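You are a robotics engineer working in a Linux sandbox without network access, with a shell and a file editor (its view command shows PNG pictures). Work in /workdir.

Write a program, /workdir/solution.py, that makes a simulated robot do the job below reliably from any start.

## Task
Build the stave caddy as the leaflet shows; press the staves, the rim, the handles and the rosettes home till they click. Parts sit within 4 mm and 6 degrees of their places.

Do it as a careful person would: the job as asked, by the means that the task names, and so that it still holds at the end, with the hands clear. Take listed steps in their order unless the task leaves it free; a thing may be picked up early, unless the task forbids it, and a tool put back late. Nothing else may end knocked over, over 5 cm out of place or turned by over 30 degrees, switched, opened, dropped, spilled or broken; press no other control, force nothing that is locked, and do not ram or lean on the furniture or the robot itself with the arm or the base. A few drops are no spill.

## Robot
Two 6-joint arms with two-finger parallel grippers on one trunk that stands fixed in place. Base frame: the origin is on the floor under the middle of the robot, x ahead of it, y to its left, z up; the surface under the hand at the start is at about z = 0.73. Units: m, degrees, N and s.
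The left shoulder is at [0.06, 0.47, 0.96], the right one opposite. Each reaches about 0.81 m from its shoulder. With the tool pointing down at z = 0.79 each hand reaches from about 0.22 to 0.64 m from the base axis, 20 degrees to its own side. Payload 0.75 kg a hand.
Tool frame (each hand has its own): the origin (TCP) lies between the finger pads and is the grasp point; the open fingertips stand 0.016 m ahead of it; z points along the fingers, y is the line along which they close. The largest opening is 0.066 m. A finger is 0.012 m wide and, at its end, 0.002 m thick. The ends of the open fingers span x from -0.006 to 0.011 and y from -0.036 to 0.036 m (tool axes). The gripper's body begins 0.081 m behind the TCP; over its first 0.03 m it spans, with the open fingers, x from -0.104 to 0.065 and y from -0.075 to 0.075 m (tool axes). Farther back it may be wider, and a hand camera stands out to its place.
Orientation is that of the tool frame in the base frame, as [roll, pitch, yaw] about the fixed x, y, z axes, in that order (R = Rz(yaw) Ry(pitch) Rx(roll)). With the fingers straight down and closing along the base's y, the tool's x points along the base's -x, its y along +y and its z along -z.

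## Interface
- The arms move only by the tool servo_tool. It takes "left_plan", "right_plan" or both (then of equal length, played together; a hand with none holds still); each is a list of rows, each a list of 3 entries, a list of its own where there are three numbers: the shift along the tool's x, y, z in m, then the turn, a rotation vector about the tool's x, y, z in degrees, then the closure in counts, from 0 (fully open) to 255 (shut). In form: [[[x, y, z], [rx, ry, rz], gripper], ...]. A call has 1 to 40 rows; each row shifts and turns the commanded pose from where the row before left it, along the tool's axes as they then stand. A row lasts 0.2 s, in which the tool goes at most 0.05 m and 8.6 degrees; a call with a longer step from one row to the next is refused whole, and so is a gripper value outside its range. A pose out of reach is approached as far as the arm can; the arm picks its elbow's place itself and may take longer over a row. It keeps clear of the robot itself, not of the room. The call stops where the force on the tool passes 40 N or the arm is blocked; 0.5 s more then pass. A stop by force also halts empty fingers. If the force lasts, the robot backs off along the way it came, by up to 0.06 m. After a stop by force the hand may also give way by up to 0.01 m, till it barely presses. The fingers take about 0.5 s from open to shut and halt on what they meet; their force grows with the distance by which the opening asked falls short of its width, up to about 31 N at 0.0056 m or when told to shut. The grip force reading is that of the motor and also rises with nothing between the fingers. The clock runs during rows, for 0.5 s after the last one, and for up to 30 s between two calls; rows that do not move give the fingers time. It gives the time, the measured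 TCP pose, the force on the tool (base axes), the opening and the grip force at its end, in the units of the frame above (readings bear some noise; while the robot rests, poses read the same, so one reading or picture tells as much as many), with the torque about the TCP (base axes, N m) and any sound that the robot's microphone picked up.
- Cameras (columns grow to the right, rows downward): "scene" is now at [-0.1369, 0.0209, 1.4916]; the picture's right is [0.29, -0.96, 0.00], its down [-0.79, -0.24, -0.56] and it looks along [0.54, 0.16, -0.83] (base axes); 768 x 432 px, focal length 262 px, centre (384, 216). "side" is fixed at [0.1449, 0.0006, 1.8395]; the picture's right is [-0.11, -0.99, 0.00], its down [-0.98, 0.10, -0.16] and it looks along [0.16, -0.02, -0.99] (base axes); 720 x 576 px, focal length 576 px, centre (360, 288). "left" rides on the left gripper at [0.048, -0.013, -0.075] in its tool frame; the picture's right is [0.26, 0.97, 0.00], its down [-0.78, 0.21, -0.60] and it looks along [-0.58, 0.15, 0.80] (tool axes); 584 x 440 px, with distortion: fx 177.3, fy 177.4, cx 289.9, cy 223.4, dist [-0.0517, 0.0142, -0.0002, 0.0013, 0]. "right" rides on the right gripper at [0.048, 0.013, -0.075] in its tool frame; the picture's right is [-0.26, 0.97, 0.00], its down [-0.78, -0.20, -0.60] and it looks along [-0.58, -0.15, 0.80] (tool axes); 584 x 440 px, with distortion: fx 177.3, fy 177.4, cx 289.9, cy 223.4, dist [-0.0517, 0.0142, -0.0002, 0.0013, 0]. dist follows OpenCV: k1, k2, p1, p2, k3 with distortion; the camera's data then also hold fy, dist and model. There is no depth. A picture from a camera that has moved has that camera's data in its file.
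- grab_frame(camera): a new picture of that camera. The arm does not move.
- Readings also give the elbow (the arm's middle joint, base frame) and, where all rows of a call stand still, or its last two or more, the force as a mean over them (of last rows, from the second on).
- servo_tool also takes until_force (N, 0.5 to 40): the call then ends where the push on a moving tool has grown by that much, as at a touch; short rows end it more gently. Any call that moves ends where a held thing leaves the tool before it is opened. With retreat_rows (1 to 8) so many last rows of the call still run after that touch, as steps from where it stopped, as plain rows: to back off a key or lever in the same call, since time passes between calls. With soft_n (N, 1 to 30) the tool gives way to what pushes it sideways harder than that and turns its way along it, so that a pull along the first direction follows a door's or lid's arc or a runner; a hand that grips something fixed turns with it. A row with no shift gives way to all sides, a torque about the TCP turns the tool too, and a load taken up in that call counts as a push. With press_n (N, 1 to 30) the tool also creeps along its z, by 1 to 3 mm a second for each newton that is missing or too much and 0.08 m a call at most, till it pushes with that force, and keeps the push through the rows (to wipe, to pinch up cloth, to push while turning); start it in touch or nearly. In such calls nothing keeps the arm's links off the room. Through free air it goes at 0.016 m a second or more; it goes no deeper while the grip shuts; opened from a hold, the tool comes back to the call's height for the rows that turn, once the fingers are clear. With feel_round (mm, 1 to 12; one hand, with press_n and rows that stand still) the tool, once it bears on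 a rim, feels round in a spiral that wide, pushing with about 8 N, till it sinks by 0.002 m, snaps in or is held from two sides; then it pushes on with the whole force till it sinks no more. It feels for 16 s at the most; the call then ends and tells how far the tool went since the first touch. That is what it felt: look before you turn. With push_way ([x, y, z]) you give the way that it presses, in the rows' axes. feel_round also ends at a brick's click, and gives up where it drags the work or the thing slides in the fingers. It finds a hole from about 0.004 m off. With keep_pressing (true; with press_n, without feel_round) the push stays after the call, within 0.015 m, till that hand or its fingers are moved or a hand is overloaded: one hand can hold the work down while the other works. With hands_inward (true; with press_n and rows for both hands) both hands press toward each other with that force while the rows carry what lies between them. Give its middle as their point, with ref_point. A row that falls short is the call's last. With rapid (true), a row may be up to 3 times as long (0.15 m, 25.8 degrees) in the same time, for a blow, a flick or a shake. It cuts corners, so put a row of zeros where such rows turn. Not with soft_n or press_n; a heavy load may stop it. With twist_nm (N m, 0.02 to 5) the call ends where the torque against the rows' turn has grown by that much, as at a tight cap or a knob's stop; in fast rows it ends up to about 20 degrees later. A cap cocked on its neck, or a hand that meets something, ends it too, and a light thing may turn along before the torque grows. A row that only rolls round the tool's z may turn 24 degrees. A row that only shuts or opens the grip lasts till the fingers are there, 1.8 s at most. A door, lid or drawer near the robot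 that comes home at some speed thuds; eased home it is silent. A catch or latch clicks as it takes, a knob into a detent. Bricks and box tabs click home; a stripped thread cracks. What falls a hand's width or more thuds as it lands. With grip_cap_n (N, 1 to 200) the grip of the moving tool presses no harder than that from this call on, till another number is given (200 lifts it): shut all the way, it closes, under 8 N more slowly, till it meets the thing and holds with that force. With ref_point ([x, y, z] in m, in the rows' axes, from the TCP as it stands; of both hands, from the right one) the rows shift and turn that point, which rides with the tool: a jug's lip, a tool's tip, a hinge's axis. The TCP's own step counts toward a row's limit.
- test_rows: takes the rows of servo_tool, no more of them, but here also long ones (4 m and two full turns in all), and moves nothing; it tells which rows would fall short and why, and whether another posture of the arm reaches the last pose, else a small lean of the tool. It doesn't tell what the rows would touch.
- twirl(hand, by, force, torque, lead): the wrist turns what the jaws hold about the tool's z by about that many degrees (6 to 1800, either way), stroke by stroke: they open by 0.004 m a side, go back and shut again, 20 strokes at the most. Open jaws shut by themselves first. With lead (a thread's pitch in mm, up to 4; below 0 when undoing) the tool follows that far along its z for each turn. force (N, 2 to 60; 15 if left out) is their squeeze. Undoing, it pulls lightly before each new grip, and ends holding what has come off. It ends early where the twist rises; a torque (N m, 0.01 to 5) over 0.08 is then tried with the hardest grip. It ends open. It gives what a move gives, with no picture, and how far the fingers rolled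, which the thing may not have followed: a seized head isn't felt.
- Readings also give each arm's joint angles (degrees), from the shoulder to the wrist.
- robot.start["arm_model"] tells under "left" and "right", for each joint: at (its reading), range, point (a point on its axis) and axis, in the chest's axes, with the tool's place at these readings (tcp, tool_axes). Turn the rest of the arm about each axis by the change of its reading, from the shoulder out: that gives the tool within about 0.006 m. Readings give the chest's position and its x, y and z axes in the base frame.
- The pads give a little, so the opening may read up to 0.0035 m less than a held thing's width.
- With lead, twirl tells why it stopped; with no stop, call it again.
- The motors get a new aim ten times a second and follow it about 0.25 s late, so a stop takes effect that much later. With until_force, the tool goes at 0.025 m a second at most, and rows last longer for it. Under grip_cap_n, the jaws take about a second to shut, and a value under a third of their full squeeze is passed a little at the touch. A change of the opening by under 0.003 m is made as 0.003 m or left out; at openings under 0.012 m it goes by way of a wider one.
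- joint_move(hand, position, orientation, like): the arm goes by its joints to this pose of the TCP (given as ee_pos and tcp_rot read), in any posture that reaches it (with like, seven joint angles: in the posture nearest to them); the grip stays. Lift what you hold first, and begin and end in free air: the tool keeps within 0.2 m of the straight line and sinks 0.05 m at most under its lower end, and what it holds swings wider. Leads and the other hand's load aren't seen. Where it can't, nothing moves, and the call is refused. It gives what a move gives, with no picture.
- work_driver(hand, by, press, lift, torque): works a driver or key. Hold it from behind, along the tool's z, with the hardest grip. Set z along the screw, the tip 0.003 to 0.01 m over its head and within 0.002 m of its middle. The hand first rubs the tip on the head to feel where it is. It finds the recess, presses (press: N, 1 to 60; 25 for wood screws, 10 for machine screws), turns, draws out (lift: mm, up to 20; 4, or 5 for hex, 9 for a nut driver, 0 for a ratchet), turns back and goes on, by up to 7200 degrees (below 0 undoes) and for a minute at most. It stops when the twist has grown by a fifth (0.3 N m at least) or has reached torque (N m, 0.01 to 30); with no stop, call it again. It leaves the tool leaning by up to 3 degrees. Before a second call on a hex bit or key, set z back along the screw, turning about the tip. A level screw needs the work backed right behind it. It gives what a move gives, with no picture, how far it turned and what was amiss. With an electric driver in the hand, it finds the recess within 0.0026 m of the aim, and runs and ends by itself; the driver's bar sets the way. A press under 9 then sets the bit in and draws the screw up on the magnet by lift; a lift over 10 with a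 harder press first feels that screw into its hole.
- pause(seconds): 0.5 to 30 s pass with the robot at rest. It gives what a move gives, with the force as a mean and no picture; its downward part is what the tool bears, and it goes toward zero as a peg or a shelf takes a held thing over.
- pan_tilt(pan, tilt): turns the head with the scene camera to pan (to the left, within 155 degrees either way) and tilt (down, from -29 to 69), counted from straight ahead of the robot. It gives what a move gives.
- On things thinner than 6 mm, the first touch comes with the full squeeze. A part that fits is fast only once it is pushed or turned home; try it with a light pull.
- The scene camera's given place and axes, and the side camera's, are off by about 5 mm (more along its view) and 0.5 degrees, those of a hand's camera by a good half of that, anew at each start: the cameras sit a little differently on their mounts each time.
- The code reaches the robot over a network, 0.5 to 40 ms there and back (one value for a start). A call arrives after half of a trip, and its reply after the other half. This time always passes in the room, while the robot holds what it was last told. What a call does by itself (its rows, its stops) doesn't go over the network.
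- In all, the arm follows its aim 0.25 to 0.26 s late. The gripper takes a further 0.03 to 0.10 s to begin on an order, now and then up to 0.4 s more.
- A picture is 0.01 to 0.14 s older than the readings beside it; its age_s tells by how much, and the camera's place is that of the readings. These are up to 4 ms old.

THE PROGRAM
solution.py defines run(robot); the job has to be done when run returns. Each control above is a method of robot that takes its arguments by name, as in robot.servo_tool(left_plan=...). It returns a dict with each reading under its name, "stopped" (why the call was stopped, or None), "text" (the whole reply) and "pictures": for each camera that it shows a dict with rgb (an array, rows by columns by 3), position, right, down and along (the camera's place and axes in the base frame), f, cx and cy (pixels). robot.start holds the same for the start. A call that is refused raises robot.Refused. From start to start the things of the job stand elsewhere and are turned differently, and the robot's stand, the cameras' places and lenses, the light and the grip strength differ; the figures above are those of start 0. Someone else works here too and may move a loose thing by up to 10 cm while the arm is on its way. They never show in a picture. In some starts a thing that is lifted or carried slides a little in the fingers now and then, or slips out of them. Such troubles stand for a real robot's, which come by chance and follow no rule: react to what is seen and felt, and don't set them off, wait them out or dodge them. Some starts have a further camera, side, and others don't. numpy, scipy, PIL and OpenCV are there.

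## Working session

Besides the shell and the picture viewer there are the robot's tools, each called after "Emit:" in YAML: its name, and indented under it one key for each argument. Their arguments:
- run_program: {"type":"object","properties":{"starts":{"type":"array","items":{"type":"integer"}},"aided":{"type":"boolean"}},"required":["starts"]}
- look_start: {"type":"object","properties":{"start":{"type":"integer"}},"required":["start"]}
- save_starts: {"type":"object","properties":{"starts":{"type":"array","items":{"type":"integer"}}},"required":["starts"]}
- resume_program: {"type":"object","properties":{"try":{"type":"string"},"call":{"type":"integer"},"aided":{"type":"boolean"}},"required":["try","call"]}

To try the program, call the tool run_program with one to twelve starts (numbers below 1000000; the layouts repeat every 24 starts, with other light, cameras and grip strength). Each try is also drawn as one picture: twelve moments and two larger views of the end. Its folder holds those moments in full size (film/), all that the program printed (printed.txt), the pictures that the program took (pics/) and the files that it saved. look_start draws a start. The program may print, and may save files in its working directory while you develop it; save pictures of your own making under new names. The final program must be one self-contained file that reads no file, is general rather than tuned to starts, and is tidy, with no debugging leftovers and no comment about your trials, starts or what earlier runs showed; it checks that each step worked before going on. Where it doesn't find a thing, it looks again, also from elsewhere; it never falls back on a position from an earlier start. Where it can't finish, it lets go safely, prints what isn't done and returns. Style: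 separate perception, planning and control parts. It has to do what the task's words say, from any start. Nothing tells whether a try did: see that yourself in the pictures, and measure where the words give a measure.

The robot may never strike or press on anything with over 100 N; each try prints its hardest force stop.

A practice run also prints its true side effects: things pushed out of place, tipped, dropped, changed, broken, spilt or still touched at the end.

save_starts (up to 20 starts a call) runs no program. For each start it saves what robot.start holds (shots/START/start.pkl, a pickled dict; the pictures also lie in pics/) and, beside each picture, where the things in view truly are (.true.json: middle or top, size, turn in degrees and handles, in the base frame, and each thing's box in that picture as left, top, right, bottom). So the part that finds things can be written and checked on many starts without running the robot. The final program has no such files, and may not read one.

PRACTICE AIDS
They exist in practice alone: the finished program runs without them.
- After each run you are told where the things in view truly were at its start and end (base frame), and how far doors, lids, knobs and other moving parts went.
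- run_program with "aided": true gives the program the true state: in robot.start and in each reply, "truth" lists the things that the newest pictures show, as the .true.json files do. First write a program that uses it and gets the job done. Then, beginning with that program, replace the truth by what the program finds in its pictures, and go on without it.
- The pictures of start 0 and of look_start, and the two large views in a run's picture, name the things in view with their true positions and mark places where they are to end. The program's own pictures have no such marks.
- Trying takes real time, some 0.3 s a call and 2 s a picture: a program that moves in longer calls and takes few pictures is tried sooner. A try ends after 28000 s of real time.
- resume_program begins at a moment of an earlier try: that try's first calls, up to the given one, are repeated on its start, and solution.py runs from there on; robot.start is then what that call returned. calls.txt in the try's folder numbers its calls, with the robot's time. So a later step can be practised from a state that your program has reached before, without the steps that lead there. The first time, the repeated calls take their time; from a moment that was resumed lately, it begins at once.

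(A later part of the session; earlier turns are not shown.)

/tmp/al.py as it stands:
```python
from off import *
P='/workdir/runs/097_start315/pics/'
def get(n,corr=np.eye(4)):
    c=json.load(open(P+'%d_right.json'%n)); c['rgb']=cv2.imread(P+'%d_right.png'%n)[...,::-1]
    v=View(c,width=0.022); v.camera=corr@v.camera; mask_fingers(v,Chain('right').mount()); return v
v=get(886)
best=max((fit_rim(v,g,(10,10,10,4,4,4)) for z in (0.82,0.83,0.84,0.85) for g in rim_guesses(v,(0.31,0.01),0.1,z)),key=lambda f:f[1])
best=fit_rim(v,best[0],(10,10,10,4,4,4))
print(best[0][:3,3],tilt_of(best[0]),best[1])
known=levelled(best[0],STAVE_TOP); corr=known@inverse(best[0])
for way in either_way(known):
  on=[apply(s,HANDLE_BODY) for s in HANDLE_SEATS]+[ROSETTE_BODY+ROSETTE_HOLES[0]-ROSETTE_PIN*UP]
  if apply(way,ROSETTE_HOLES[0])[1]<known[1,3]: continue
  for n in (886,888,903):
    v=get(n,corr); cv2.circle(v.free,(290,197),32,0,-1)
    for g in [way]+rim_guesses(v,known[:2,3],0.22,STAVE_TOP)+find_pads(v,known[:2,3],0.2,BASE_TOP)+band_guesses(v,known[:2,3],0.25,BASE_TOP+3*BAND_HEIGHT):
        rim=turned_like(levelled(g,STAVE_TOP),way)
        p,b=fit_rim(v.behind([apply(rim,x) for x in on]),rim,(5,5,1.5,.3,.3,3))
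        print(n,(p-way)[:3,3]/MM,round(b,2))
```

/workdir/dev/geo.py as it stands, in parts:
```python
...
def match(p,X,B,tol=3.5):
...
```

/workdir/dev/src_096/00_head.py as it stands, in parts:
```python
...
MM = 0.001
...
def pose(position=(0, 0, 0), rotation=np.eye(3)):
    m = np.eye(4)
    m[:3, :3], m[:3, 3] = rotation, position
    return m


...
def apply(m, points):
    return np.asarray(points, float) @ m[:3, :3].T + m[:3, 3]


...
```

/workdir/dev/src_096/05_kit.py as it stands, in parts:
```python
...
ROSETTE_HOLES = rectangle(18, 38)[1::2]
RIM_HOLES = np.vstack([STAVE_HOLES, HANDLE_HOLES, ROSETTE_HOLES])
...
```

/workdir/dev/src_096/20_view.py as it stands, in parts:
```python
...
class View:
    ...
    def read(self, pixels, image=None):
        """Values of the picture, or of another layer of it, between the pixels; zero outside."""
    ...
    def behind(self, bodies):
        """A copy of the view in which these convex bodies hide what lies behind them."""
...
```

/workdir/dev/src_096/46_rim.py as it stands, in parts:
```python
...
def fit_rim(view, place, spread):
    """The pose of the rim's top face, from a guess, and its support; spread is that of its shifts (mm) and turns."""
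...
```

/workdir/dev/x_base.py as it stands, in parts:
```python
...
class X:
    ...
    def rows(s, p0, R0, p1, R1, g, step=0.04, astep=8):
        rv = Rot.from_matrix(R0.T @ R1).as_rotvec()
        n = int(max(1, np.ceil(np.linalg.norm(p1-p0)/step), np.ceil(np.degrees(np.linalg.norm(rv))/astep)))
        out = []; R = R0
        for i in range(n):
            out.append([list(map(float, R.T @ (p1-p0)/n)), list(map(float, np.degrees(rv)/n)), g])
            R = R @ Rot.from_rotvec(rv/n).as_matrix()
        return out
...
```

```bash
cd /workdir/dev; cat >> /tmp/al.py <<'E'
  print('seeded')
  for n in (886,888,903):
    v=get(n,corr); cv2.circle(v.free,(290,197),32,0,-1)
    for d in (-40,-36,-32,32,36,40):
        rim=way@pose((d*MM,0,0))
        p,b=fit_rim(v.behind([apply(rim,x) for x in on]),rim,(5,5,1.5,.3,.3,3))
        print(n,d,(p-way)[:3,3]/MM,round(b,2))
print(RIM_HOLES/MM, ROSETTE_HOLES/MM)
E
./py /tmp/al.py | sed -n '/seeded/,$p'; python - <<'E'
import glob,re,numpy as np
n=0;rows=[]
for f in sorted(glob.glob('/workdir/runs/0[7-9]*/log.txt')):
    rimmed=False
    for l in open(f):
        if 'rim on' in l: rimmed=True
        m=re.match(r'\[(\d+)\] caddy \[(.*?)\] (\S+) \[(.*)\]',l)
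        if m:
            d=np.array(m[2].split(),float); b=np.array(m[4].replace(',',' ').split(),float); n+=1
            if np.linalg.norm(d[:2])>7 and b.max()>0.53: rows.append((f.split('/')[3],m[1],rimmed,d[:2].round(),m[3],b))
print(n,len(rows))
for r in rows:
    if r[2] or r[5].max()<0.8: print(*r)
E
```

```text
seeded
886 -40 [-35.37   7.65   0.54] 0.51
886 -36 [-35.42   7.61   0.59] 0.43
886 -32 [-35.4    7.64  -0.14] 0.43
886 32 [ 37.99 -12.12  -0.22] 0.43
886 36 [35.08 -7.64 -0.17] 0.54
886 40 [33.1 -4.4 -1.5] 0.27
888 -40 [-33.73   8.13   0.89] 0.73
888 -36 [-33.75   8.13   0.84] 0.61
888 -32 [-33.79   8.17   0.05] 0.55
888 32 [ 38.7  -10.16   0.33] 0.5
888 36 [37.42 -7.47 -1.54] 0.56
888 40 [ 40.   -12.13  -0.65] 0.34
903 -40 [-33.     9.    -1.26] 0.31
903 -36 [-42.04  12.36   1.69] 0.24
903 -32 [-29.31   7.96  -0.87] 0.27
903 32 [28.88 -4.89 -1.88] 0.32
903 36 [28.75 -4.98 -1.68] 0.25
903 40 [36.25 -6.58 -0.31] 0.27
[[ 36.  38.   0.]
 [-36.  38.   0.]
 [-36. -38.   0.]
 [ 36. -38.   0.]
 [ 54.  18.   0.]
 [-54.  18.   0.]
 [-54. -18.   0.]
 [ 54. -18.   0.]
 [  0.  38.   0.]
 [  0. -38.   0.]
 [ 54.  34.   0.]
 [-54.  34.   0.]
 [-54. -34.   0.]
 [ 54. -34.   0.]
 [-18.  38.   0.]
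 [ 18. -38.   0.]] [[-18.  38.   0.]
 [ 18. -38.   0.]]Traceback (most recent call last):
  File "<stdin>", line 9, in <module>
ValueError: could not convert string to float: '0.71]'
```

```bash
cd /workdir/dev; python - <<'E'
import glob,re,numpy as np
n=0;rows=[];low=[]
for f in sorted(glob.glob('/workdir/runs/0[6-9]*/log.txt')):
    rimmed=False
    for l in open(f):
        if 'rim on' in l or 'rosette grip' in l or 'handle grip' in l: rimmed=True
        m=re.match(r'\[(\d+)\] caddy \[(.*?)\] (\S+) \[(.*?)\]',l)
        if m:
            d=np.array(m[2].split(),float); b=np.array(m[4].replace(',',' ').split(),float); n+=1
            if np.linalg.norm(d[:2])>7 and b.max()>0.53: rows.append((f.split('/')[3],m[1],rimmed,d[:2].round(),m[3],b))
            if rimmed: low.append(b[0])
print(n,len(rows), len(low), np.histogram(low,[0,.3,.53,.6,.66,.72,.8,.9,1.01])[0])
for r in rows:
    if r[2] or r[5].max()<0.8: print(*r)
E
```

```text
7112 70 918 [ 28   8   9  42  99 133 201 398]
064_start60 681 True [1. 7.] -2.222 [0.66 0.63 0.15 0.15 0.12 0.05]
071_start69 662 True [ -2. -53.] -17.969 [0.27 0.96]
071_start73 939 True [ 3. -8.] 1.653 [0.65 0.66 0.22 0.11 0.64 0.02 0.17 0.06 0.14]
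071_start73 1009 True [-25.  69.] 67.075 [0.07 0.89]
071_start73 1044 True [-11.   4.] -2.211 [0.25 0.75]
095_start157 72 False [112.  62.] -53.101 [0.06 0.72]
```

```bash
cd /workdir/dev; grep -l STUCK ../runs/*/log.txt; grep -h -B6 -A6 STUCK ../runs/*/log.txt | cut -c1-170 | head -50; python - <<'E'
import glob,re,numpy as np
for f in sorted(glob.glob('/workdir/runs/0[6-9]*/log.txt')):
    st=None; L=open(f).read().splitlines()
    for i,l in enumerate(L):
        if 'rosette grip' in l: st='ros'
        if 'handle grip' in l: st='han'
        if st and re.match(r'\[\d+\] try ',l):
            nxt=[x for x in L[i+1:i+3] if ' caddy ' in x]
            n=int(l[1:l.index(']')])
            if nxt and int(nxt[0][1:nxt[0].index(']')])<=n+2: print(f.split('/')[3],st,l[:150],'|',nxt[0][:90])
E
```

```text
../runs/050_start33/log.txt
../runs/064_start60/log.txt
../runs/064_start63/log.txt
../runs/071_start73/log.txt
[683] held rosette [1.01 0.2  7.73] [0.71 0.71]
[686] land [ 0.14 -0.22  4.25] [1.1  3.44 4.02]
[691] land [-0.06  0.2   3.95] [-0.41  1.2   1.24]
[693] press 2 [ 6.  -0.4  0.9 -0.2  5.4] [ 9.5 -0.5  0.8 -1.2  9.7] 0
[694] try -0.4 0 [-0.06  0.2   3.95] [-0.41  1.2   1.24] [-1.24  0.24 -1.19] [3.3 2.8 1.9]
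[696] caddy [  8.36 -35.2   78.78] -49.716 [0.17 0.2  0.09 0.18] None
[696] STUCK
[701] caddy [-1.75  4.79 84.09] -0.867 [0.66 0.66 0.08 0.24 0.02 0.35 0.12] None
[701] rosette on [[2.26 1.98 0.03]] False
[712]    >> heard: snap
[712] press 3 [ 6.  -2.9  0.1  4.1 11.6] [13.  -3.6  0.  -0.6 13.7] 1
[716] caddy [ 0.31  0.27 84.65] -0.256 [0.62 0.63 0.17 0.1  0.   0.21 0.01] None
[716] rosette on [[-0.   -1.62  0.02]] True
--
[668] caddy [-0.26 -0.23 84.27] -0.016 [0.76] None
[668] held rosette [-0.04 -0.01  0.67  1.48  0.68 -0.84 -0.23] 0.821 0.03
[671] land [-0.76  0.44  4.48] [-0.27  1.43 -0.71]
[673] press 2 [ 6.  -0.3  1.3 -1.3  7. ] [ 9.5 -0.2  1.3 -2.9 10.8] 0
[674] try -1.9 0 [-0.76  0.44  4.48] [-0.27  1.43 -0.71] [-1.47 -1.17 -2.23] [ 0.1 -1.7 -3.1]
[676] caddy [-1.52 -5.4  82.69] -0.623 [0.4  0.39 0.3  0.05 0.06] None
[676] STUCK
[681] caddy [ 0.79  7.33 83.55] -2.222 [0.66 0.63 0.15 0.15 0.12 0.05] None
[681] rosette on [[-0.05 -0.27  0.02]] False
[694]    >> heard: snap
[694] press 5 [ 6.  -2.7  0.3  2.9  9.5] [20.  -2.4  1.7 -1.7 22. ] 1
[698] caddy [-0.04 -0.23 82.9 ] -0.07 [0.65 0.65 0.18 0.23 0.63 0.31] None
[698] rosette on [[-0.47 -0.37  0.02]] True
--
[632] caddy [-0.09  0.21 84.78] -0.004 [0.8] None
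[632] held rosette [  0.21   0.29   0.46   0.26  -0.08 -21.06  -0.16] 0.769 0.03
[635] land [ 0.62 -0.09  4.57] [ 0.45  0.2  -0.23]
[637] press 2 [ 6.   0.6  0.  -1.3  5.2] [ 9.5  0.6 -0.2 -2.9  9.7] 0
[638] try -0.4 0 [ 0.62 -0.09  4.57] [ 0.45  0.2  -0.23] [-0.48 -1.38 -2.85] [-0.9 -0.1  1. ]
[640] caddy [ 2.31  0.86 85.47] -3.408 [0.46 0.22 0.48 0.37 0.03] None
[640] STUCK
[645] caddy [ 0.15 -3.59 84.38] -2.728 [0.71 0.73] None
[645] rosette on [[3.23 0.73 0.03]] False
[654]    >> heard: snap
[654] press 4 [ 6.  -1.4 -1.6  3.2 10.7] [16.5 -2.8 -0.6 -2.  18.7] 1
[658] caddy [ 0.51 -0.28 84.44] -0.034 [0.72 0.73] None
[658] rosette on [[0.27 0.81 0.02]] True
--
[922] held rosette [  0.03   0.01  -2.46  -1.44   1.81 -31.39  -0.13] 0.769 0.029
[926] land [ 0.77 -1.05  2.97] [ 1.41 -0.32  2.57]
[929] land [-0.89 -0.29  4.45] [-0.98  0.74 -0.04]
[931] press 2 [ 6.  -0.9  0.5 -1.2  6.5] [ 9.5 -0.9  0.7 -2.5 10.4] 0
[932] try -0.4 0 [-0.89 -0.29  4.45] [-0.98  0.74 -0.04] [-1.66 -0.78 -2.55] [ 0.1 -0.7  1.5]
[934] caddy [ 2.74  0.37 84.7 ] -1.218 [0.45 0.15 0.2  0.17 0.13] None
[934] STUCK
[939] caddy [ 2.99 -7.65 84.5 ] 1.653 [0.65 0.66 0.22 0.11 0.64 0.02 0.17 0.06 0.14] None
064_start48 han [609] try -0.4 0 [-1.11 -0.54  3.48] [-0.2   1.03  0.32] [-0.47  0.62  0.14] [-0.4 -0.3 -0.3] | [611] caddy [ 0.07  0.28 84.16] -0.012 [0.98] None
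064_start48 han [652] try -0.4 0 [ 0.23 -0.24  5.54] [ 0.01 -0.26  0.26] [-0.48 -0.81  0.08] [-1.3 -2.3  0.1] | [654] caddy [ 0.11  0.16 83.96] -0.303 [0.87] None
064_start48 ros [693] try -0.4 0 [-1.15 -1.44 -0.13] [-0.91  0.42 -1.27] [-1.5   0.17 -1.34] [ 1.4  3.  -0.7] | [695] caddy [-0.11  0.27 84.14] -0.063 [0.91] None
064_start57 han [581] try -0.4 0 [ 1.01 -0.01  5.03] [ 0.47 -0.4   0.52] [ 0.43 -1.02  0.43] [-0.1 -0.6 -0.9] | [583] caddy [-0.02 -0.03 85.3 ] -0.039 [0.96] None
064_start57 han [596] try -0.4 0 [1.24 0.53 7.84] [-0.3  -0.05  0.73] [-1.2  -1.08  0.62] [-2.7 -2.3 -0.3] | [598] caddy [-0.01  0.13 85.19] 0.002 [0.96] None
064_start57 han [612] try -1.9 0 [ 0.13 -0.83  4.35] [ 0.97 -0.12  0.76] [-0.55 -1.91 -0.21] [-0.8 -0.3  0.1] | [614] caddy [-0.15 -0.05 85.25] 0.021 [0.95] None
064_start60 ros [596] try -0.4 0 [0.24 0.23 4.82] [-0.46 -0.54 -1.31] [-0.44 -0.49 -1.3 ] [0.7 1.8 0.8] | [598] caddy [ 0.15  0.11 84.11] -0.12 [0.79] None
064_start60 ros [645] try -0.4 0 [-0.77  0.24  4.78] [-0.24  0.17  3.4 ] [-1.4  -2.03  3.4 ] [-0.6 -1.8 -0.8] | [647] caddy [-0.   -0.42 83.55] -0.224 [0.87] None
064_start60 ros [660] try -0.4 0 [0.1  0.66 5.15] [0.64 0.87 2.37] [-0.2  -0.38  2.56] [-0.3  1.4 -0.4] | [662] caddy [ 0.1   0.22 83.9 ] -0.082 [0.76] None
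064_start60 ros [674] try -1.9 0 [-0.76  0.44  4.48] [-0.27  1.43 -0.71] [-1.47 -1.17 -2.23] [ 0.1 -1.7 -3.1] | [676] caddy [-1.52 -5.4  82.69] -0.623 [0.4  0.39 0.3  0.05 0.06] None
064_start63 ros [638] try -0.4 0 [ 0.62 -0.09  4.57] [ 0.45  0.2  -0.23] [-0.48 -1.38 -2.85] [-0.9 -0.1  1. ] | [640] caddy [ 2.31  0.86 85.47] -3.408 [0.46 0.22 0.48 0.37 0.03] None
064_start64 ros [622] try -0.4 0 [0.36 0.31 4.  ] [-0.24 -0.86 -1.22] [-0.1  -0.23 -1.31] [0.3 1.9 1. ] | [624] caddy [ 0.09  0.14 85.08] -0.057 [0.86] None
064_start64 ros [634] try -0.4 0 [ 0.39 -0.15  4.94] [-0.07  0.83 -0.44] [-0.13  0.89 -0.42] [0.8 1.7 1.1] | [636] caddy [ 0.37  0.01 85.1 ] -0.089 [0.82] None
064_start64 ros [648] try -1.9 0 [-0.13 -0.03  4.08] [ 0.97  0.45 -1.23] [ 0.55 -0.53 -1.22] [0.9 0.3 0.1] | [650] caddy [ 0.44 -0.1  85.1 ] 0.021 [0.82] None
064_start64 ros [662] try 1.1 0 [0.77 1.56 6.25] [ 0.62  0.88 -0.48] [ 1.27  1.7  -0.48] [0.8 1.3 1. ] | [664] caddy [ 0.16  0.25 84.79] 0.055 [0.81] None
064_start64 ros [674] try -0.4 1.5 [0.9  0.34 4.37] [ 0.54  0.63 -0.55] [-0.98  0.9  -0.59] [-0.6 -0.6  0.2] | [676] caddy [ 0.1   0.06 84.81] 0.023 [0.79] None
071_start66 ros [754] try -0.4 0 [0.25 0.6  5.13] [-0.07 -1.17 -0.01] [-0.06 -1.17 -0.  ] [ 0.5 -0.3  0.2] | [756] caddy [-0.2   0.12 85.04] -0.116 [0.67 0.22 0.29 0.31 0.16] None
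071_start68 han [640] try -0.4 0 [ 0.33 -0.26  4.68] [ 0.46 -0.45  1.25] [ 0.05 -1.25  1.08] [-1.  -1.3 -0.9] | [642] caddy [-0.66 -0.23 84.49] -0.008 [0.93] None
071_start69 ros [628] try -0.4 0 [ 0.33 -0.36  5.33] [0.78 0.02 2.22] [ 0.1  -1.12  2.33] [-1.3 -1.6  0.3] | [630] caddy [-0.11  0.   84.93] 0.099 [0.82] None
071_start69 ros [641] try -0.4 0 [0.71 0.35 3.9 ] [0.76 0.89 2.1 ] [-0.04  0.06  2.51] [-0.9 -0.4  0. ] | [643] caddy [-0.15 -0.14 83.67] 0.417 [0.71 0.23 0.12 0.21 0.19 0.05] None
071_start69 ros [654] try -1.9 0 [-0.18  0.52  4.66] [-0.38  1.15  0.15] [-1.88 -0.77 -2.44] [-0.1 -0.4 -1.3] | [656] caddy [ 2.08  1.7  81.91] -2.86 [0.57 0.2  0.2  0.14 0.06] None
071_start69 ros [672] try 1.1 0 [-0.01 -0.58  4.76] [ 0.75 -0.08  2.95] [1.83 1.27 3.14] [-0.1  0.4 -0.6] | [674] caddy [-0.28  0.06 84.2 ] 0.102 [0.83] None
071_start71 han [595] try -0.4 0 [ 0.66 -0.21  5.42] [ 0.77  0.31 -0.26] [-0.2  -0.87 -0.33] [-1.4 -0.7 -0.3] | [597] caddy [ 0.55  0.01 85.36] 0.102 [0.92] None
071_start73 ros [932] try -0.4 0 [-0.89 -0.29  4.45] [-0.98  0.74 -0.04] [-1.66 -0.78 -2.55] [ 0.1 -0.7  1.5] | [934] caddy [ 2.74  0.37 84.7 ] -1.218 [0.45 0.15 0.2  0.17 0.13] None
071_start73 ros [981] try -0.4 0 [-0.45 -0.    3.78] [-0.12  1.16  0.89] [-0.16  0.18 -1.5 ] [ 1.   2.1 -2.8] | [983] caddy [ 0.79 -2.91 85.8 ] 3.059 [0.49 0.57 0.18 0.  ] None
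071_start73 ros [1022] try -0.4 0 [0.24 0.22 4.85] [0.39 1.   3.09] [1.61 0.66 3.05] [0.8 4.  0. ] | [1024] caddy [-0.55  0.16 84.44] 0.678 [0.93] None
071_start73 ros [1037] try -1.9 0 [ 1.29 -0.42  5.48] [ 1.   -0.72  0.43] [ 0.06 -2.84 -2.92] [-1.9 -2.3 -2.4] | [1039] caddy [-0.47  5.65 82.85] -5.71 [0.29 0.2  0.48 0.04] None
075_start100 han [629] try -0.4 0 [ 1.   -0.08  5.2 ] [ 0.66 -0.61 -0.8 ] [ 0.22 -1.04 -0.8 ] [-1.7 -1.1 -0.8] | [631] caddy [-0.08  0.15 84.95] -0.054 [0.97] None
075_start100 han [646] try -0.4 0 [ 0.54 -1.59  2.6 ] [ 1.05 -0.51 -2.29] [ 0.03 -1.71 -2.4 ] [-2.5 -2.6 -0.5] | [648] caddy [ 0.03  0.   84.79] 0.017 [0.96] None
075_start100 han [660] try -1.9 0 [-0.24  0.56  3.94] [-0.89 -0.4  -2.36] [-1.67 -2.02 -2.56] [-0.5 -0.9 -0.9] | [662] caddy [ 0.28 -0.11 84.97] -0.075 [0.98] None
075_start103 han [712] try -0.4 0 [-0.09 -0.62  3.83] [-0.32 -0.8   1.02] [-0.27 -1.44  1.03] [ 1.1  1.5 -0.7] | [714] caddy [-0.02  0.17 84.6 ] 0.043 [0.99] None
075_start103 han [736] try -0.4 0 [-0.88 -0.45  5.12] [0.26 1.05 0.86] [1.31 1.34 0.96] [1.9 2.6 0.2] | [738] caddy [-0.11  0.18 84.46] 0.085 [0.97] None
075_start103 han [751] try -1.9 0 [ 0.01 -0.43  3.67] [ 0.42 -0.07  3.58] [-0.88 -2.67  3.15] [ 0.2  0.5 -0.4] | [753] caddy [ 0.03 -0.19 84.57] -0.07 [0.99] None
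075_start104 han [595] try -0.4 0 [-0.38 -0.63  3.92] [-0.44 -0.58  1.34] [-1.55 -0.95  1.12] [-1.5 -2.6 -0.6] | [597] caddy [ 0.07 -0.04 84.65] 0.076 [0.98] None
075_start104 han [610] try -0.4 0 [-0.63  0.07  4.09] [-0.74 -0.36  0.8 ] [-1.19 -0.57  0.72] [0.8 1.2 1.1] | [612] caddy [ 0.18  0.14 84.55] 0.047 [0.97] None
075_start104 han [626] try -1.9 0 [-1.09 -1.16  3.22] [-0.31  0.07  0.98] [-2.21 -1.95  1.76] [-0.5 -0.5 -0.1] | [628] caddy [ 0.19  0.2  84.39] 0.077 [0.99] None
075_start106 han [635] try -0.4 0 [0.69 0.07 3.06] [ 0.58 -0.19 -0.05] [ 0.48 -0.32 -0.17] [ 0.2 -1.1 -0.8] | [637] caddy [-0.51 -0.13 83.76] -0.065 [0.83] None
075_start107 han [688] try -0.4 0 [-0.06 -0.12  4.22] [-0.07 -0.53 -1.37] [ 0.14 -0.48 -1.84] [1.8 3.4 2.9] | [690] caddy [-0.15 -0.22 84.96] 0.099 [0.94] None
075_start96 ros [746] try -0.4 0 [-0.1  -0.33  4.42] [ 0.59  0.03 -0.18] [ 0.36 -0.07 -0.14] [-0.3  0.9 -0.1] | [748] caddy [-0.02  0.1  84.82] 0.079 [0.74] None
079_start122 han [612] try -0.4 0 [-0.07 -0.3   3.85] [1.22 0.26 1.36] [ 1.23 -0.19  1.37] [ 0.4  0.8 -0.5] | [614] caddy [-0.47 -0.03 84.03] 0.128 [0.82]
079_start127 han [629] try -0.4 0 [ 0.43 -0.63  5.08] [-0.64 -1.14  0.47] [-0.97 -0.97  0.57] [ 1.4  2.3 -0.5] | [631] caddy [ 0.01 -0.01 84.98] 0.038 [0.97]
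079_start128 ros [676] try -0.4 0 [-0.39  0.08  4.94] [-0.12  0.13 -0.22] [-1.   -0.55 -0.22] [-0.4 -1.3 -0.7] | [678] caddy [ 0.52 -0.5  81.39] 0.228 [0.97]
079_start128 ros [696] try -0.4 0 [0.59 0.76 6.38] [ 0.44  0.87 -0.4 ] [-0.5  -0.35 -0.52] [-1.  -2.5 -0.1] | [698] caddy [-1.72  2.37 83.97] -0.708 [0.91]
079_start128 ros [714] try -1.9 0 [-0.27  0.63  3.88] [-0.55  0.97 -0.2 ] [-1.49 -1.69  0.09] [-1.4 -2.2 -1.7] | [716] caddy [-1.76  2.95 83.92] -0.856 [0.94]
079_start128 ros [733] try 1.1 0 [0.03 0.24 4.38] [-0.01  0.09 -0.59] [-1.23  0.15 -0.6 ] [ 0.  -1.5 -0.2] | [735] caddy [-2.46  3.4  84.76] -1.163 [0.87]
079_start128 ros [784] try -0.4 0 [ 0.14 -0.1   3.85] [-0.05 -0.73 -0.23] [-0.09 -1.38 -0.28] [0.8 2.2 0.2] | [786] caddy [-0.01  0.27 84.59] -0.066 [0.69 0.65 0.21 0.13 0.16]
079_start129 ros [776] try -0.4 0 [0.53 0.18 5.43] [ 0.4  -0.37 -0.58] [-0.33 -1.2  -0.59] [-0.3 -0.4 -0.1] | [778] caddy [-0.44 -3.48 84.48] -2.779 [0.78]
079_start129 ros [796] try -0.4 0 [0.72 0.31 6.79] [-0.4   0.41 -0.45] [-0.67 -0.09  0.55] [-2.5 -2.2 -1.1] | [798] caddy [ 0.01 -0.19 85.1 ] -0.059 [0.79]
079_start129 ros [817] try -1.9 0 [0.35 0.28 3.87] [ 0.7   0.51 -0.52] [ 0.48  0.27 -0.45] [ 2.2  1.6 -0.6] | [819] caddy [-0.16  0.1  84.87] 0.051 [0.75]
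087_start243 ros [736] try -0.4 0 [ 0.24 -0.65  4.08] [ 0.28 -0.66 -0.48] [-0.5  -2.38 -0.66] [-1.2 -3.5 -0.3] | [738] caddy [-0.08  0.43 84.65] 0.006 [0.94]
087_start259 ros [968] try -0.4 0 [0.37 0.13 4.1 ] [ 0.83  0.02 -0.22] [ 0.25 -0.95  0.27] [-2.  -2.5 -0.4] | [970] caddy [-0.6  -1.71 84.56] -1.228 [0.67 0.24 0.65 0.1  0.16]
087_start276 ros [668] try -0.4 0 [-0.7  -1.38  4.46] [-0.55 -1.23 -0.42] [ 0.02 -1.4  -0.3 ] [ 2.   2.9 -0.6] | [670] caddy [-0.06  0.17 83.98] -0.023 [1.]
087_start280 ros [802] try -0.4 0 [-0.01 -1.54  3.77] [-0.24  0.29 -0.5 ] [-1.42 -1.09 -0.33] [-1.7 -3.2 -0.4] | [804] caddy [ 0.48  0.22 84.09] -0.085 [0.83]
087_start280 ros [859] try -0.4 0 [0.52 0.48 5.53] [ 0.88  0.72 -0.36] [ 1.04 -1.49 -0.14] [-0.8 -0.2 -1.2] | [861] caddy [ 0.17  0.05 84.92] -0.367 [0.94]
096_start215 ros [647] try -0.4 0 [-0.17 -1.56  3.61] [-0.84 -0.2  -0.5 ] [-0.72 -0.07 -0.32] [0.5 0.5 0. ] | [649] caddy [ 0.   -0.43 85.53] -0.176 [0.75]
096_start235 ros [757] try -0.4 0 [-0.77 -1.12  4.31] [-0.51 -0.4  -0.19] [-0.74 -0.13  0.12] [ 0.2  1.6 -0.4] | [759] caddy [ 0.33  0.68 84.95] -0.393 [0.92]
096_start298 han [655] try -0.4 0 [ 0.48 -0.22  3.68] [ 1.24 -0.15  0.68] [ 1.08 -1.23  0.51] [ 1.  -0.6 -1. ] | [657] caddy [-0.37 -0.17 84.27] 0.031 [0.85]
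```

```bash
cd /workdir/dev; ls src; cat src/*rosette*.py 2>/dev/null | head -190
```

```text
00_head.py
05_kit.py
10_robot.py
20_view.py
30_holes.py
35_calib.py
40_edges.py
41_table.py
42_staves.py
43_pad.py
44_bands.py
46_rim.py
47_handle.py
48_caddy.py
49_fallen.py
50_control.py
60_plan.py
70_job.py
80_steps.py
82_top.py
90_run.py
```

```bash
cd /workdir/dev; cat src/50_control.py; cat src/90_run.py; cat devlog.py | head -50
```

```text
# ======================================================================================
# Control
# ======================================================================================

STIFFNESS = np.array([43.0, 265.0, 227.0, 10.4, 37.0, 10.4])
# How far each joint's aim lies beyond the joint while it turns down (first row) or up;
# for the shoulder, per metre of reach.
TRAILS = np.array([[-0.28, -4.05, -0.85, -0.08, -0.12, -0.23], [0.28, -0.95, -0.18, 0.12, 0.0, 0.24]])
TRAIL_SPREAD = np.array([0.3, 0.55, 0.5, 0.35, 0.45, 0.35])
AIM_LOW, AIM_HIGH = np.array([[-174, -100, 16, -174, -100, -174], [174, 69.5, 176, 174, 125.5, 174]])
OPEN = 66 * MM


def closure_for(width):
    return int(round(np.clip(255 * (1 - width / OPEN), 0, 255)))


class Arm:
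    """Drives one arm to true poses, allowing for the sag and the friction of its soft joints."""

    def __init__(self, robot, name):
        self.robot, self.name, self.chain = robot, name, Chain(name)
        self.closure, self.clicks, self.hooking, self.gains = 0, 0, None, 1
        self.load, self.load_bodies, self.taken_at = np.eye(4), [cuboid(0, 0, 0, 0)], None
        self.take(robot.start)
        self.assume(self.joints)
        self.trails, self.run_up, self.adrift = TRAILS.copy(), np.zeros(6), True

    def take(self, reply):
        rotation = Rotation.from_euler("xyz", reply[self.name + "_tcp_rot"], degrees=True).as_matrix()
        self.joints = self.chain.solve(pose(reply[self.name + "_ee_pos"], rotation))
        self.width = reply[self.name + "_width"]
        self.force = np.array(reply[self.name + "_wrist_force"], float)
        self.reply = reply
        self.listen(reply)

    def listen(self, reply):
        self.clicks += sum(str(reply.get("heard")).count(sound) for sound in ("snap", "click"))

    def assume(self, aim):
        """Takes it that the robot's command stands at these joint aims."""
        self.aim, self.command = np.array(aim), self.chain.forward(aim)
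        self.goal, self.trail = self.joints.copy(), aim - self.joints
        self.strain, self.side_push = np.zeros(6), np.zeros(3)

    @property
    def tool(self):
        return self.chain.true_pose(self.joints)

    @property
    def target(self):
        return self.chain.true_pose(self.goal)

    @property
    def holds(self):
        """Whether something keeps the fingers apart, or has been hooked between them at their present closure."""
        return self.closure == self.hooking or self.width > OPEN * (1 - self.closure / 255) + 2.5 * MM

    def at(self, point):
        """Where a point of the tool is."""
        return apply(self.tool, point)

    def overhang(self):
        """How far below the TCP a held part may reach."""
        corners = apply(self.load, np.vstack(self.load_bodies)) if self.holds else np.zeros((1, 3))
        return np.linalg.norm(corners[:, ::2], axis=1).max()

    def loading(self, q):
        """Scale of each joint's trail: the shoulder's grows with the reach."""
        wrist = self.chain.links(q)[1][4]
        return np.array([1, np.linalg.norm((wrist - self.chain.shoulder)[:2]), 1, 1, 1, 1])

    def at_rest(self, q):
        """The aims that hold the joints at q."""
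        return q + self.trails.mean(0) * self.loading(q)

    def jump(self, tool):
        """Goes to a pose by the joints, after which the robot's aim is known exactly."""
        q = self.at_rest(self.chain.joints_for(tool))
        aim = self.chain.forward(q)
        angles = Rotation.from_matrix(aim[:3, :3]).as_euler("xyz", degrees=True)
        self.take(self.robot.joint_move(hand=self.name, position=aim[:3, 3].tolist(), orientation=angles.tolist(),
                                        like=np.insert(q, 2, 0.0).tolist()))
        self.assume(q)
        self.adrift = False

    def rows_to(self, aim, eased):
        """Rows that take the robot's command to these joint aims; eased rows slow down towards the end."""
        aim = np.clip(aim, AIM_LOW, AIM_HIGH)
        start, end = self.command, self.chain.forward(aim)
        distance, angle = gap(start, end)
        count = int(max(distance / 0.047, angle / 8.2)) + 1
        shares = list(np.arange(1, count + 1) / count)
        while eased and (1 - ([0] + shares)[-2]) * (distance + angle * 2 * MM) > 1.5 * MM:
            shares.insert(-1, (1 + ([0] + shares)[-2]) / 2)
        rows = []
        for share in shares:
            step = inverse(self.command) @ blend(start, end, share)
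            shift, turn = np.round(step[:3, 3], 4), np.round(to_rotvec(step[:3, :3]), 2)
            rows.append([shift.tolist(), turn.tolist(), self.closure])
            self.command = self.command @ pose(shift, from_rotvec(turn))
        self.aim = aim
        return rows

    def send(self, aims, rest=1, **options):
        """Plays these joint aims as rows and waits for some rows more."""
        rows = [row for k, aim in enumerate(aims) for row in self.rows_to(aim, k == len(aims) - 1)]
        rows += [[[0, 0, 0], [0, 0, 0], self.closure]] * rest
        for first in range(0, len(rows), 40):
            self.take(self.robot.servo_tool(**{self.name + "_plan": rows[first:first + 40]}, **options))
            if "left the tool" in str(self.reply["stopped"]):
                self.hooking = None
            if self.reply["stopped"] or "out of reach" in self.reply["text"]:
                self.assume(self.joints + self.trail)
                self.adrift = True
                raise Trouble("the %s arm was stopped: %s" % (self.name, self.reply["stopped"] or "out of reach"))

    def aims_along(self, waypoints, stride):
        """Joint aims for straight lines through the waypoints, each ahead of its joint by the trail."""
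        aims, start = [], self.target
        self.run_up = np.zeros(6)
        for end in waypoints:
            distance, angle = gap(start, end)
            count = int(max(distance / stride, angle / 7.5)) + 1
            for k in range(count):
                q = self.chain.joints_for(blend(start, end, (k + 1) / count))
                step = q - self.goal
                self.run_up = np.where(step * self.run_up > 0, self.run_up + step, step)
                wanted = np.where(step > 0, self.trails[1], self.trails[0]) * self.loading(q)
                self.trail = self.trail + (wanted - self.trail) * np.clip(np.abs(self.run_up) / 0.05 - 0.5, 0, 1)
                self.goal = q
                aims.append(q + self.trail)
            start = end
        return aims

    def move(self, *waypoints, stride=0.04, rest=1, free=True):
        """Moves through the waypoints; in free air, learns the trails from where it has got to."""
        self.send(self.aims_along(waypoints, stride), rest)
        if free:
            self.goal, self.trail = self.joints.copy(), self.aim - self.joints
            loading = self.loading(self.goal)
            surprise = np.clip(self.trail / loading - self.trails, -1, 1) * np.clip(2 * loading, 0, 1) ** 4
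            self.trails += 0.35 * surprise * [self.run_up < -0.07, self.run_up > 0.07]
            self.adrift |= (np.abs(self.trails - TRAILS) > 1.4 * TRAIL_SPREAD).any()
            self.trails = np.clip(self.trails, TRAILS - TRAIL_SPREAD, TRAILS + TRAIL_SPREAD)

    def travel(self, tool, height, width=None):
        """Rises to a height, crosses over without winding up the wrist, and comes down to a pose."""
        start, end = (shifted(m, max(height - m[2, 3], 0) * UP) for m in (self.target, tool))
        if self.adrift:
            note("RESYNC", self.name, (self.trails - TRAILS).ravel())
            self.move(start, free=False)
            with contextlib.suppress(self.robot.Refused):
                self.jump(start)
        first, last = self.chain.solve(start), self.chain.solve(end)
        count = int(np.abs(last - first).max() / 20) + 1
        over = [pose(blend(start, end, share)[:3, 3], self.chain.forward(first + share * (last - first))[:3, :3])
                for share in np.arange(1, count) / count]
        if width is not None:
            if gap(start, self.target)[0] > MM:
                self.move(start, rest=0, free=False)
            self.closure = closure_for(width)
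        self.move(start, *over, end, tool)

    def settle(self, tool, point=(0, 0, 0), within=0.7 * MM, tries=5):
        """Moves until a point of the tool is where this pose puts it."""
        for _ in range(tries):
            distance = np.linalg.norm(self.at(point) - apply(tool, point))
            if distance < within and gap(self.tool, tool)[1] < 0.7:
                break
            self.move(tool, stride=0.01)

    def grip(self, width):
        self.closure, self.hooking = closure_for(width), None
        self.send([], rest=4)

    def bear(self, tool, point, newtons, stride=0.008):
        """Takes a point of the tool to a place, at whatever height it bears, and pushes it down there.

        The aims trail as on a way down, and are strained beyond the joints so that the push is
        straight; what the point then misses sideways is made up for in the next push.
        """
        place = apply(tool, point)
        tool, start = shifted(tool, UP * (self.at(point) - place)), self.target
        self.goal = self.chain.joints_for(shifted(start, (tool[2, 3] - start[2, 3] + 2 * MM) * UP))
        aims = np.array(self.aims_along([tool], stride))
        aims = np.vstack([aims, aims[-1]])
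        levers = self.chain.levers(self.goal + self.chain.offsets, place)
        strain = np.degrees(levers @ (self.side_push - newtons * UP) / STIFFNESS)
        if not self.strain.any():
            aims = np.vstack([aims, aims[-1], aims[-1]])
        strains, self.strain = np.linspace(self.strain, strain, len(aims) + 1)[1:], strain
        self.send(aims + strains)
        miss = (place - self.at(point)) * [1, 1, 0]
        wanted = self.side_push + 0.6 * np.linalg.solve(levers.T / STIFFNESS @ levers, miss) * [1, 1, 0]
        axes = spin(2, bearing(place - self.chain.shoulder))
        self.side_push = axes @ np.clip(wanted @ axes, -6, 6)

    def relax(self):
        """Stops pushing and stays where it is."""
        aim = self.at_rest(self.joints)
        self.send(np.linspace(self.aim, aim, 3)[1:])
        self.assume(aim)

    def press(self, tool, point, most, lowest, highest=np.inf):
        """Pushes down at a pose, harder and harder, until a click.

        It ends without one at the most force, when the point has sunk below the lowest height,
        or when a fair push leaves it above the highest.
        """
        clicks = self.clicks
        pushed = []  # dev
        for newtons in np.arange(6, most + 13, 3.5):
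            self.bear(tool, point, newtons)
            pushed.append((newtons, *((self.at(point) - apply(tool, point)) / MM).round(1), round(self.force[2], 1)))  # dev
            height = self.at(point)[2]
            if self.clicks > clicks or height < lowest or self.force[2] > (most if height < highest else 9):
                break
        note("press", len(pushed), np.array(pushed[0]), np.array(pushed[-1]), self.clicks - clicks)
        self.relax()

    def rise(self, height, stride=0.012):
        self.move(shifted(self.target, height * UP), stride=stride, free=False)

    def past_load(self, view):
        """The view without what the held part hides."""
        return view.behind([apply(self.tool @ self.load, body) for body in self.load_bodies if self.holds])

    def look(self):
        reply = self.robot.grab_frame(camera=self.name)
        self.listen(reply)
        view = View(reply["pictures"][self.name], self.tool @ self.chain.mount(), self.joints.copy(), self.width)
        view.rgb = np.minimum(view.rgb * self.gains, 255)
        mask_fingers(view, self.chain.mount())
        if not self.holds:
            mask_platform(view)
        return view


def run(robot):
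    job = Job(robot)
    steps = [("finding the kit", job.get_ready), ("bringing the base within reach", job.centre_base), ("the pad", job.lay_pad),
             ("the staves", job.set_staves), ("the bands", job.slip_on_bands), ("the rim", job.fit_on_rim),
             ("the handles", job.fit_on_handles), ("the rosettes", job.fit_on_rosettes)]
    for done, (name, step) in enumerate(steps):
        try:
            step()
        except (Trouble, robot.Refused) as trouble:
            print("Stopped, as %s. Not done: %s." % (trouble, ", ".join(name for name, _ in steps[done:])))
            break
    else:
        unheard = SNAP_FITS - job.clicks
        print("The caddy is built." if unheard <= 0 else "All parts are on, but %d of them did not click home." % unheard)
    job.withdraw()

# ---------------- development harness (not part of the final program) ----------------
import pickle, time, os, traceback
np.set_printoptions(suppress=True, linewidth=200, precision=2)
LOG = open("log.txt", "w")
REC = dict(calls=[], views=[], notes=[])
def log(*a):
    print("[%d]" % Spy.n, *a, file=LOG); LOG.flush()
class Spy:
    n = 0
    truth = {}
    def __init__(self, robot):
        self.r = robot; self.start = robot.start; self.Refused = robot.Refused
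        Spy.truth = robot.start.get("truth"); Spy.last_truth = Spy.truth
    def __getattr__(self, name):
        def call(**kw):
            r = getattr(self.r, name)(**kw); Spy.n += 1
            if r.get("truth") and name == "grab_frame": Spy.last_truth = r["truth"]
            REC["calls"].append((Spy.n, name, {k: v for k, v in kw.items() if not k.endswith("_plan")}, {k: v for k, v in r.items() if k not in ("pictures",)}))
            extra = [l for l in r.get("text", "").split("\n") if l and not l.startswith(("left_", "right_", "time_s", "chest", "head pan", "right joints", "left joints", "stops so far")) and l.strip()]
            if name != "grab_frame" and extra: log("   >>", " | ".join(extra)[:300])
            return r
        return call
_look, _send = Arm.look, Arm.send
def look(self, *a, **k):
    v = _look(self, *a, **k); v.n = Spy.n; v.truth = Spy.last_truth
    REC["views"].append(dict(n=Spy.n, hand=self.name, joints=v.joints, width=v.width, camera=v.camera, offsets=self.chain.offsets.copy(), mount=self.chain.mount_error.copy(), truth=Spy.last_truth))
    return v
def send(self, aims, *a, **k):
    try: _send(self, aims, *a, **k)
    finally: REC["notes"].append(("send", Spy.n, self.name, np.array(aims), self.aim.copy(), self.joints.copy(), self.goal.copy(), self.trail.copy(), self.trails.copy(), None, self.force.copy(), self.width))
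Arm.look, Arm.send = look, send
def save_rec(): pickle.dump(REC, open("rec.pkl", "wb"))
def things(name, truth=None): return [t for t in (truth or Spy.last_truth or []) if name in t["name"]]

def checkpoint(job, tag):
    log("checkpoint", tag)
    if tag != "ready": job = copy.copy(job); job.table_views = []; job.records = []; job.outlines = {}
    class P(pickle.Pickler):
        def persistent_id(self, o): return "robot" if isinstance(o, Spy) else None
        def reducer_override(self, o):
            if isinstance(o, View): return (View.__new__, (View,), {k: ({} if k == "cache" else v.astype(np.uint8) if k in ("rgb", "free") else v) for k, v in o.__dict__.items()})
            return NotImplemented
    import sys, types
    m = sys.modules.setdefault(__name__, types.ModuleType(__name__)); m.__dict__.update({k: v for k, v in globals().items() if isinstance(v, type)})
    with open("ck_%d.pkl" % Spy.n, "wb") as f: P(f).dump(job)
def restore(robot, path):
    class U(pickle.Unpickler):
        def persistent_load(self, i): return robot
        def find_class(self, m, n): return globals()[n] if n in globals() and isinstance(globals()[n], type) and not m.startswith(("numpy", "scipy")) else super().find_class(m, n)
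```

```bash
cd /workdir/dev; python - <<'E'
import glob,re,numpy as np
full=0
for f in sorted(glob.glob('/workdir/runs/0[3-9]*/log.txt')):
    st=None; L=open(f).read().splitlines(); out=[]
    full+= any('rosette grip' in l for l in L) and any('pad grip' in l for l in L)
    for i,l in enumerate(L):
        for k in ('rosette grip','handle grip','rim grip','band grip','pad grip','] stave '):
            if k in l: st=k.strip('] ').split()[0]
        if re.search(r'left the tool|thud',l): out.append('%s%s:%s'%(st,l[:l.index(']')+1],'slip' if 'left the' in l else 'thud'))
    if out: print(f.split('/')[3],*out[:8])
print(full)
E
grep -n -i "rosette" src/47_handle.py src/48_caddy.py src/41_table.py | grep "def "; sed -n '/^def find_rosettes/,/^def /p;/^def fit_rosette/,/^def /p' src/47_handle.py
```

```text
030_start9 band[507]:slip band[507]:slip band[572]:slip band[572]:slip
031_start23 band[584]:slip band[584]:slip
032_start23 rim[685]:slip rim[685]:slip
035_start11 band[591]:slip band[591]:slip
040_start13 band[482]:slip band[482]:slip
043_start0 stave[94]:slip stave[94]:slip
043_start16 band[600]:slip band[600]:slip rim[648]:slip rim[648]:slip
043_start22 band[479]:slip band[479]:slip
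043_start3 band[374]:slip band[374]:slip
046_start46 pad[86]:slip pad[86]:slip
050_start35 band[479]:slip band[479]:slip
058_start27 stave[159]:thud stave[176]:thud stave[241]:thud stave[404]:thud
src/47_handle.py:69:def rosette_likeness(view, middle, places):
src/47_handle.py:92:def footing(rosette):
src/47_handle.py:97:def fit_rosette(views, place, rise=0.1):
src/47_handle.py:126:def find_rosettes(view, middle, half, z):
src/47_handle.py:145:def rosette_outline(place, swell):
src/47_handle.py:152:def sight_held_rosette(view, tool, load):
def fit_rosette(views, place, rise=0.1):
    """The pose of a rosette that stands, has tipped over or lies on its face, from a guess, and its likeness.

    rise is how far (mm) a standing one may be from the guessed height.
    """
    middle = apply(place, ROSETTE_FACE * UP)

    def likeness(places):
        return np.mean([rosette_likeness(view, middle, np.array(places)) for view in views], 0)

    def lying(x, y, way, tilt):
        turn = spin(2, way) @ spin(1, tilt)
        foot = middle[:2] + np.array([x, y]) * MM - ROSETTE_FACE * turn[:2, 2]
        return pose((*foot, footing(place) - min(turn[2, 2], 0) * ROSETTE_HEIGHT), turn)

    def fit_lying(tilt, ways):
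        trials = list(itertools.product(range(-8, 9, 4), range(-8, 9, 4), ways))
        start = trials[likeness([lying(*trial, tilt) for trial in trials]).argmax()]
        best, score = climb(lambda trials: likeness([lying(*trial, tilt) for trial in trials]), start, (1.5, 1.5, 12), 3)
        return lying(*best, tilt), score

    shift, marks = fit_outline(views, lambda shift, eye: heart_outline(shifted(lying(0, 0, 0, 0), shift * MM)), (3, 3, rise),
                               layer=redness, reaches=(4, 3, 2))
    standing = shifted(lying(0, 0, 0, 0), shift * MM)
    fits = (standing, (likeness([standing])[0] + support(marks)) / 2), fit_lying(ROSETTE_TIPPED, range(0, 360, 45)), fit_lying(180, [0])
    note("  fits", [f[1] for f in fits]) if rise > 1 else None  # dev
    return max(fits, key=lambda fit: fit[1])


def find_rosettes(view, middle, half, z):
def find_rosettes(view, middle, half, z):
    """Poses at which the view seems to show rosettes whose pins end at height z."""
    chart = Chart(middle, half, z + ROSETTE_FACE, 1.5 * MM)
    layer = view.shows(chart.points) * np.clip(chart.of(view, redness(view)), 0, 70)

    def paint(x, y):
        r = np.hypot(x, y) / ROSETTE_RADIUS
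        petals, around = (r > 0.3) & (r < 0.9), (r > 1.2) & (r < 1.6)
        return petals / petals.sum() - around / around.sum()

    guesses = [pose((x, y, z)) for x, y, _, score in chart.matches(layer, paint, 0.025, [0], 4, 0.025) if score > 14]
    fits = [fit_rosette([view], guess) for guess in guesses]
    return [place for place, likeness in fits if likeness > 0.36]


PETAL_MIDDLES = np.array([spin(2, turn) @ PETAL_MIDDLE for turn in range(0, 360, 60) for _ in range(9)])
PETAL_NORMALS = np.array([heading(turn + along) for turn in range(0, 360, 60) for along in range(-80, 81, 20)])


def rosette_outline(place, swell):Traceback (most recent call last):
  File "<stdin>", line 9, in <module>
ValueError: substring not found
```

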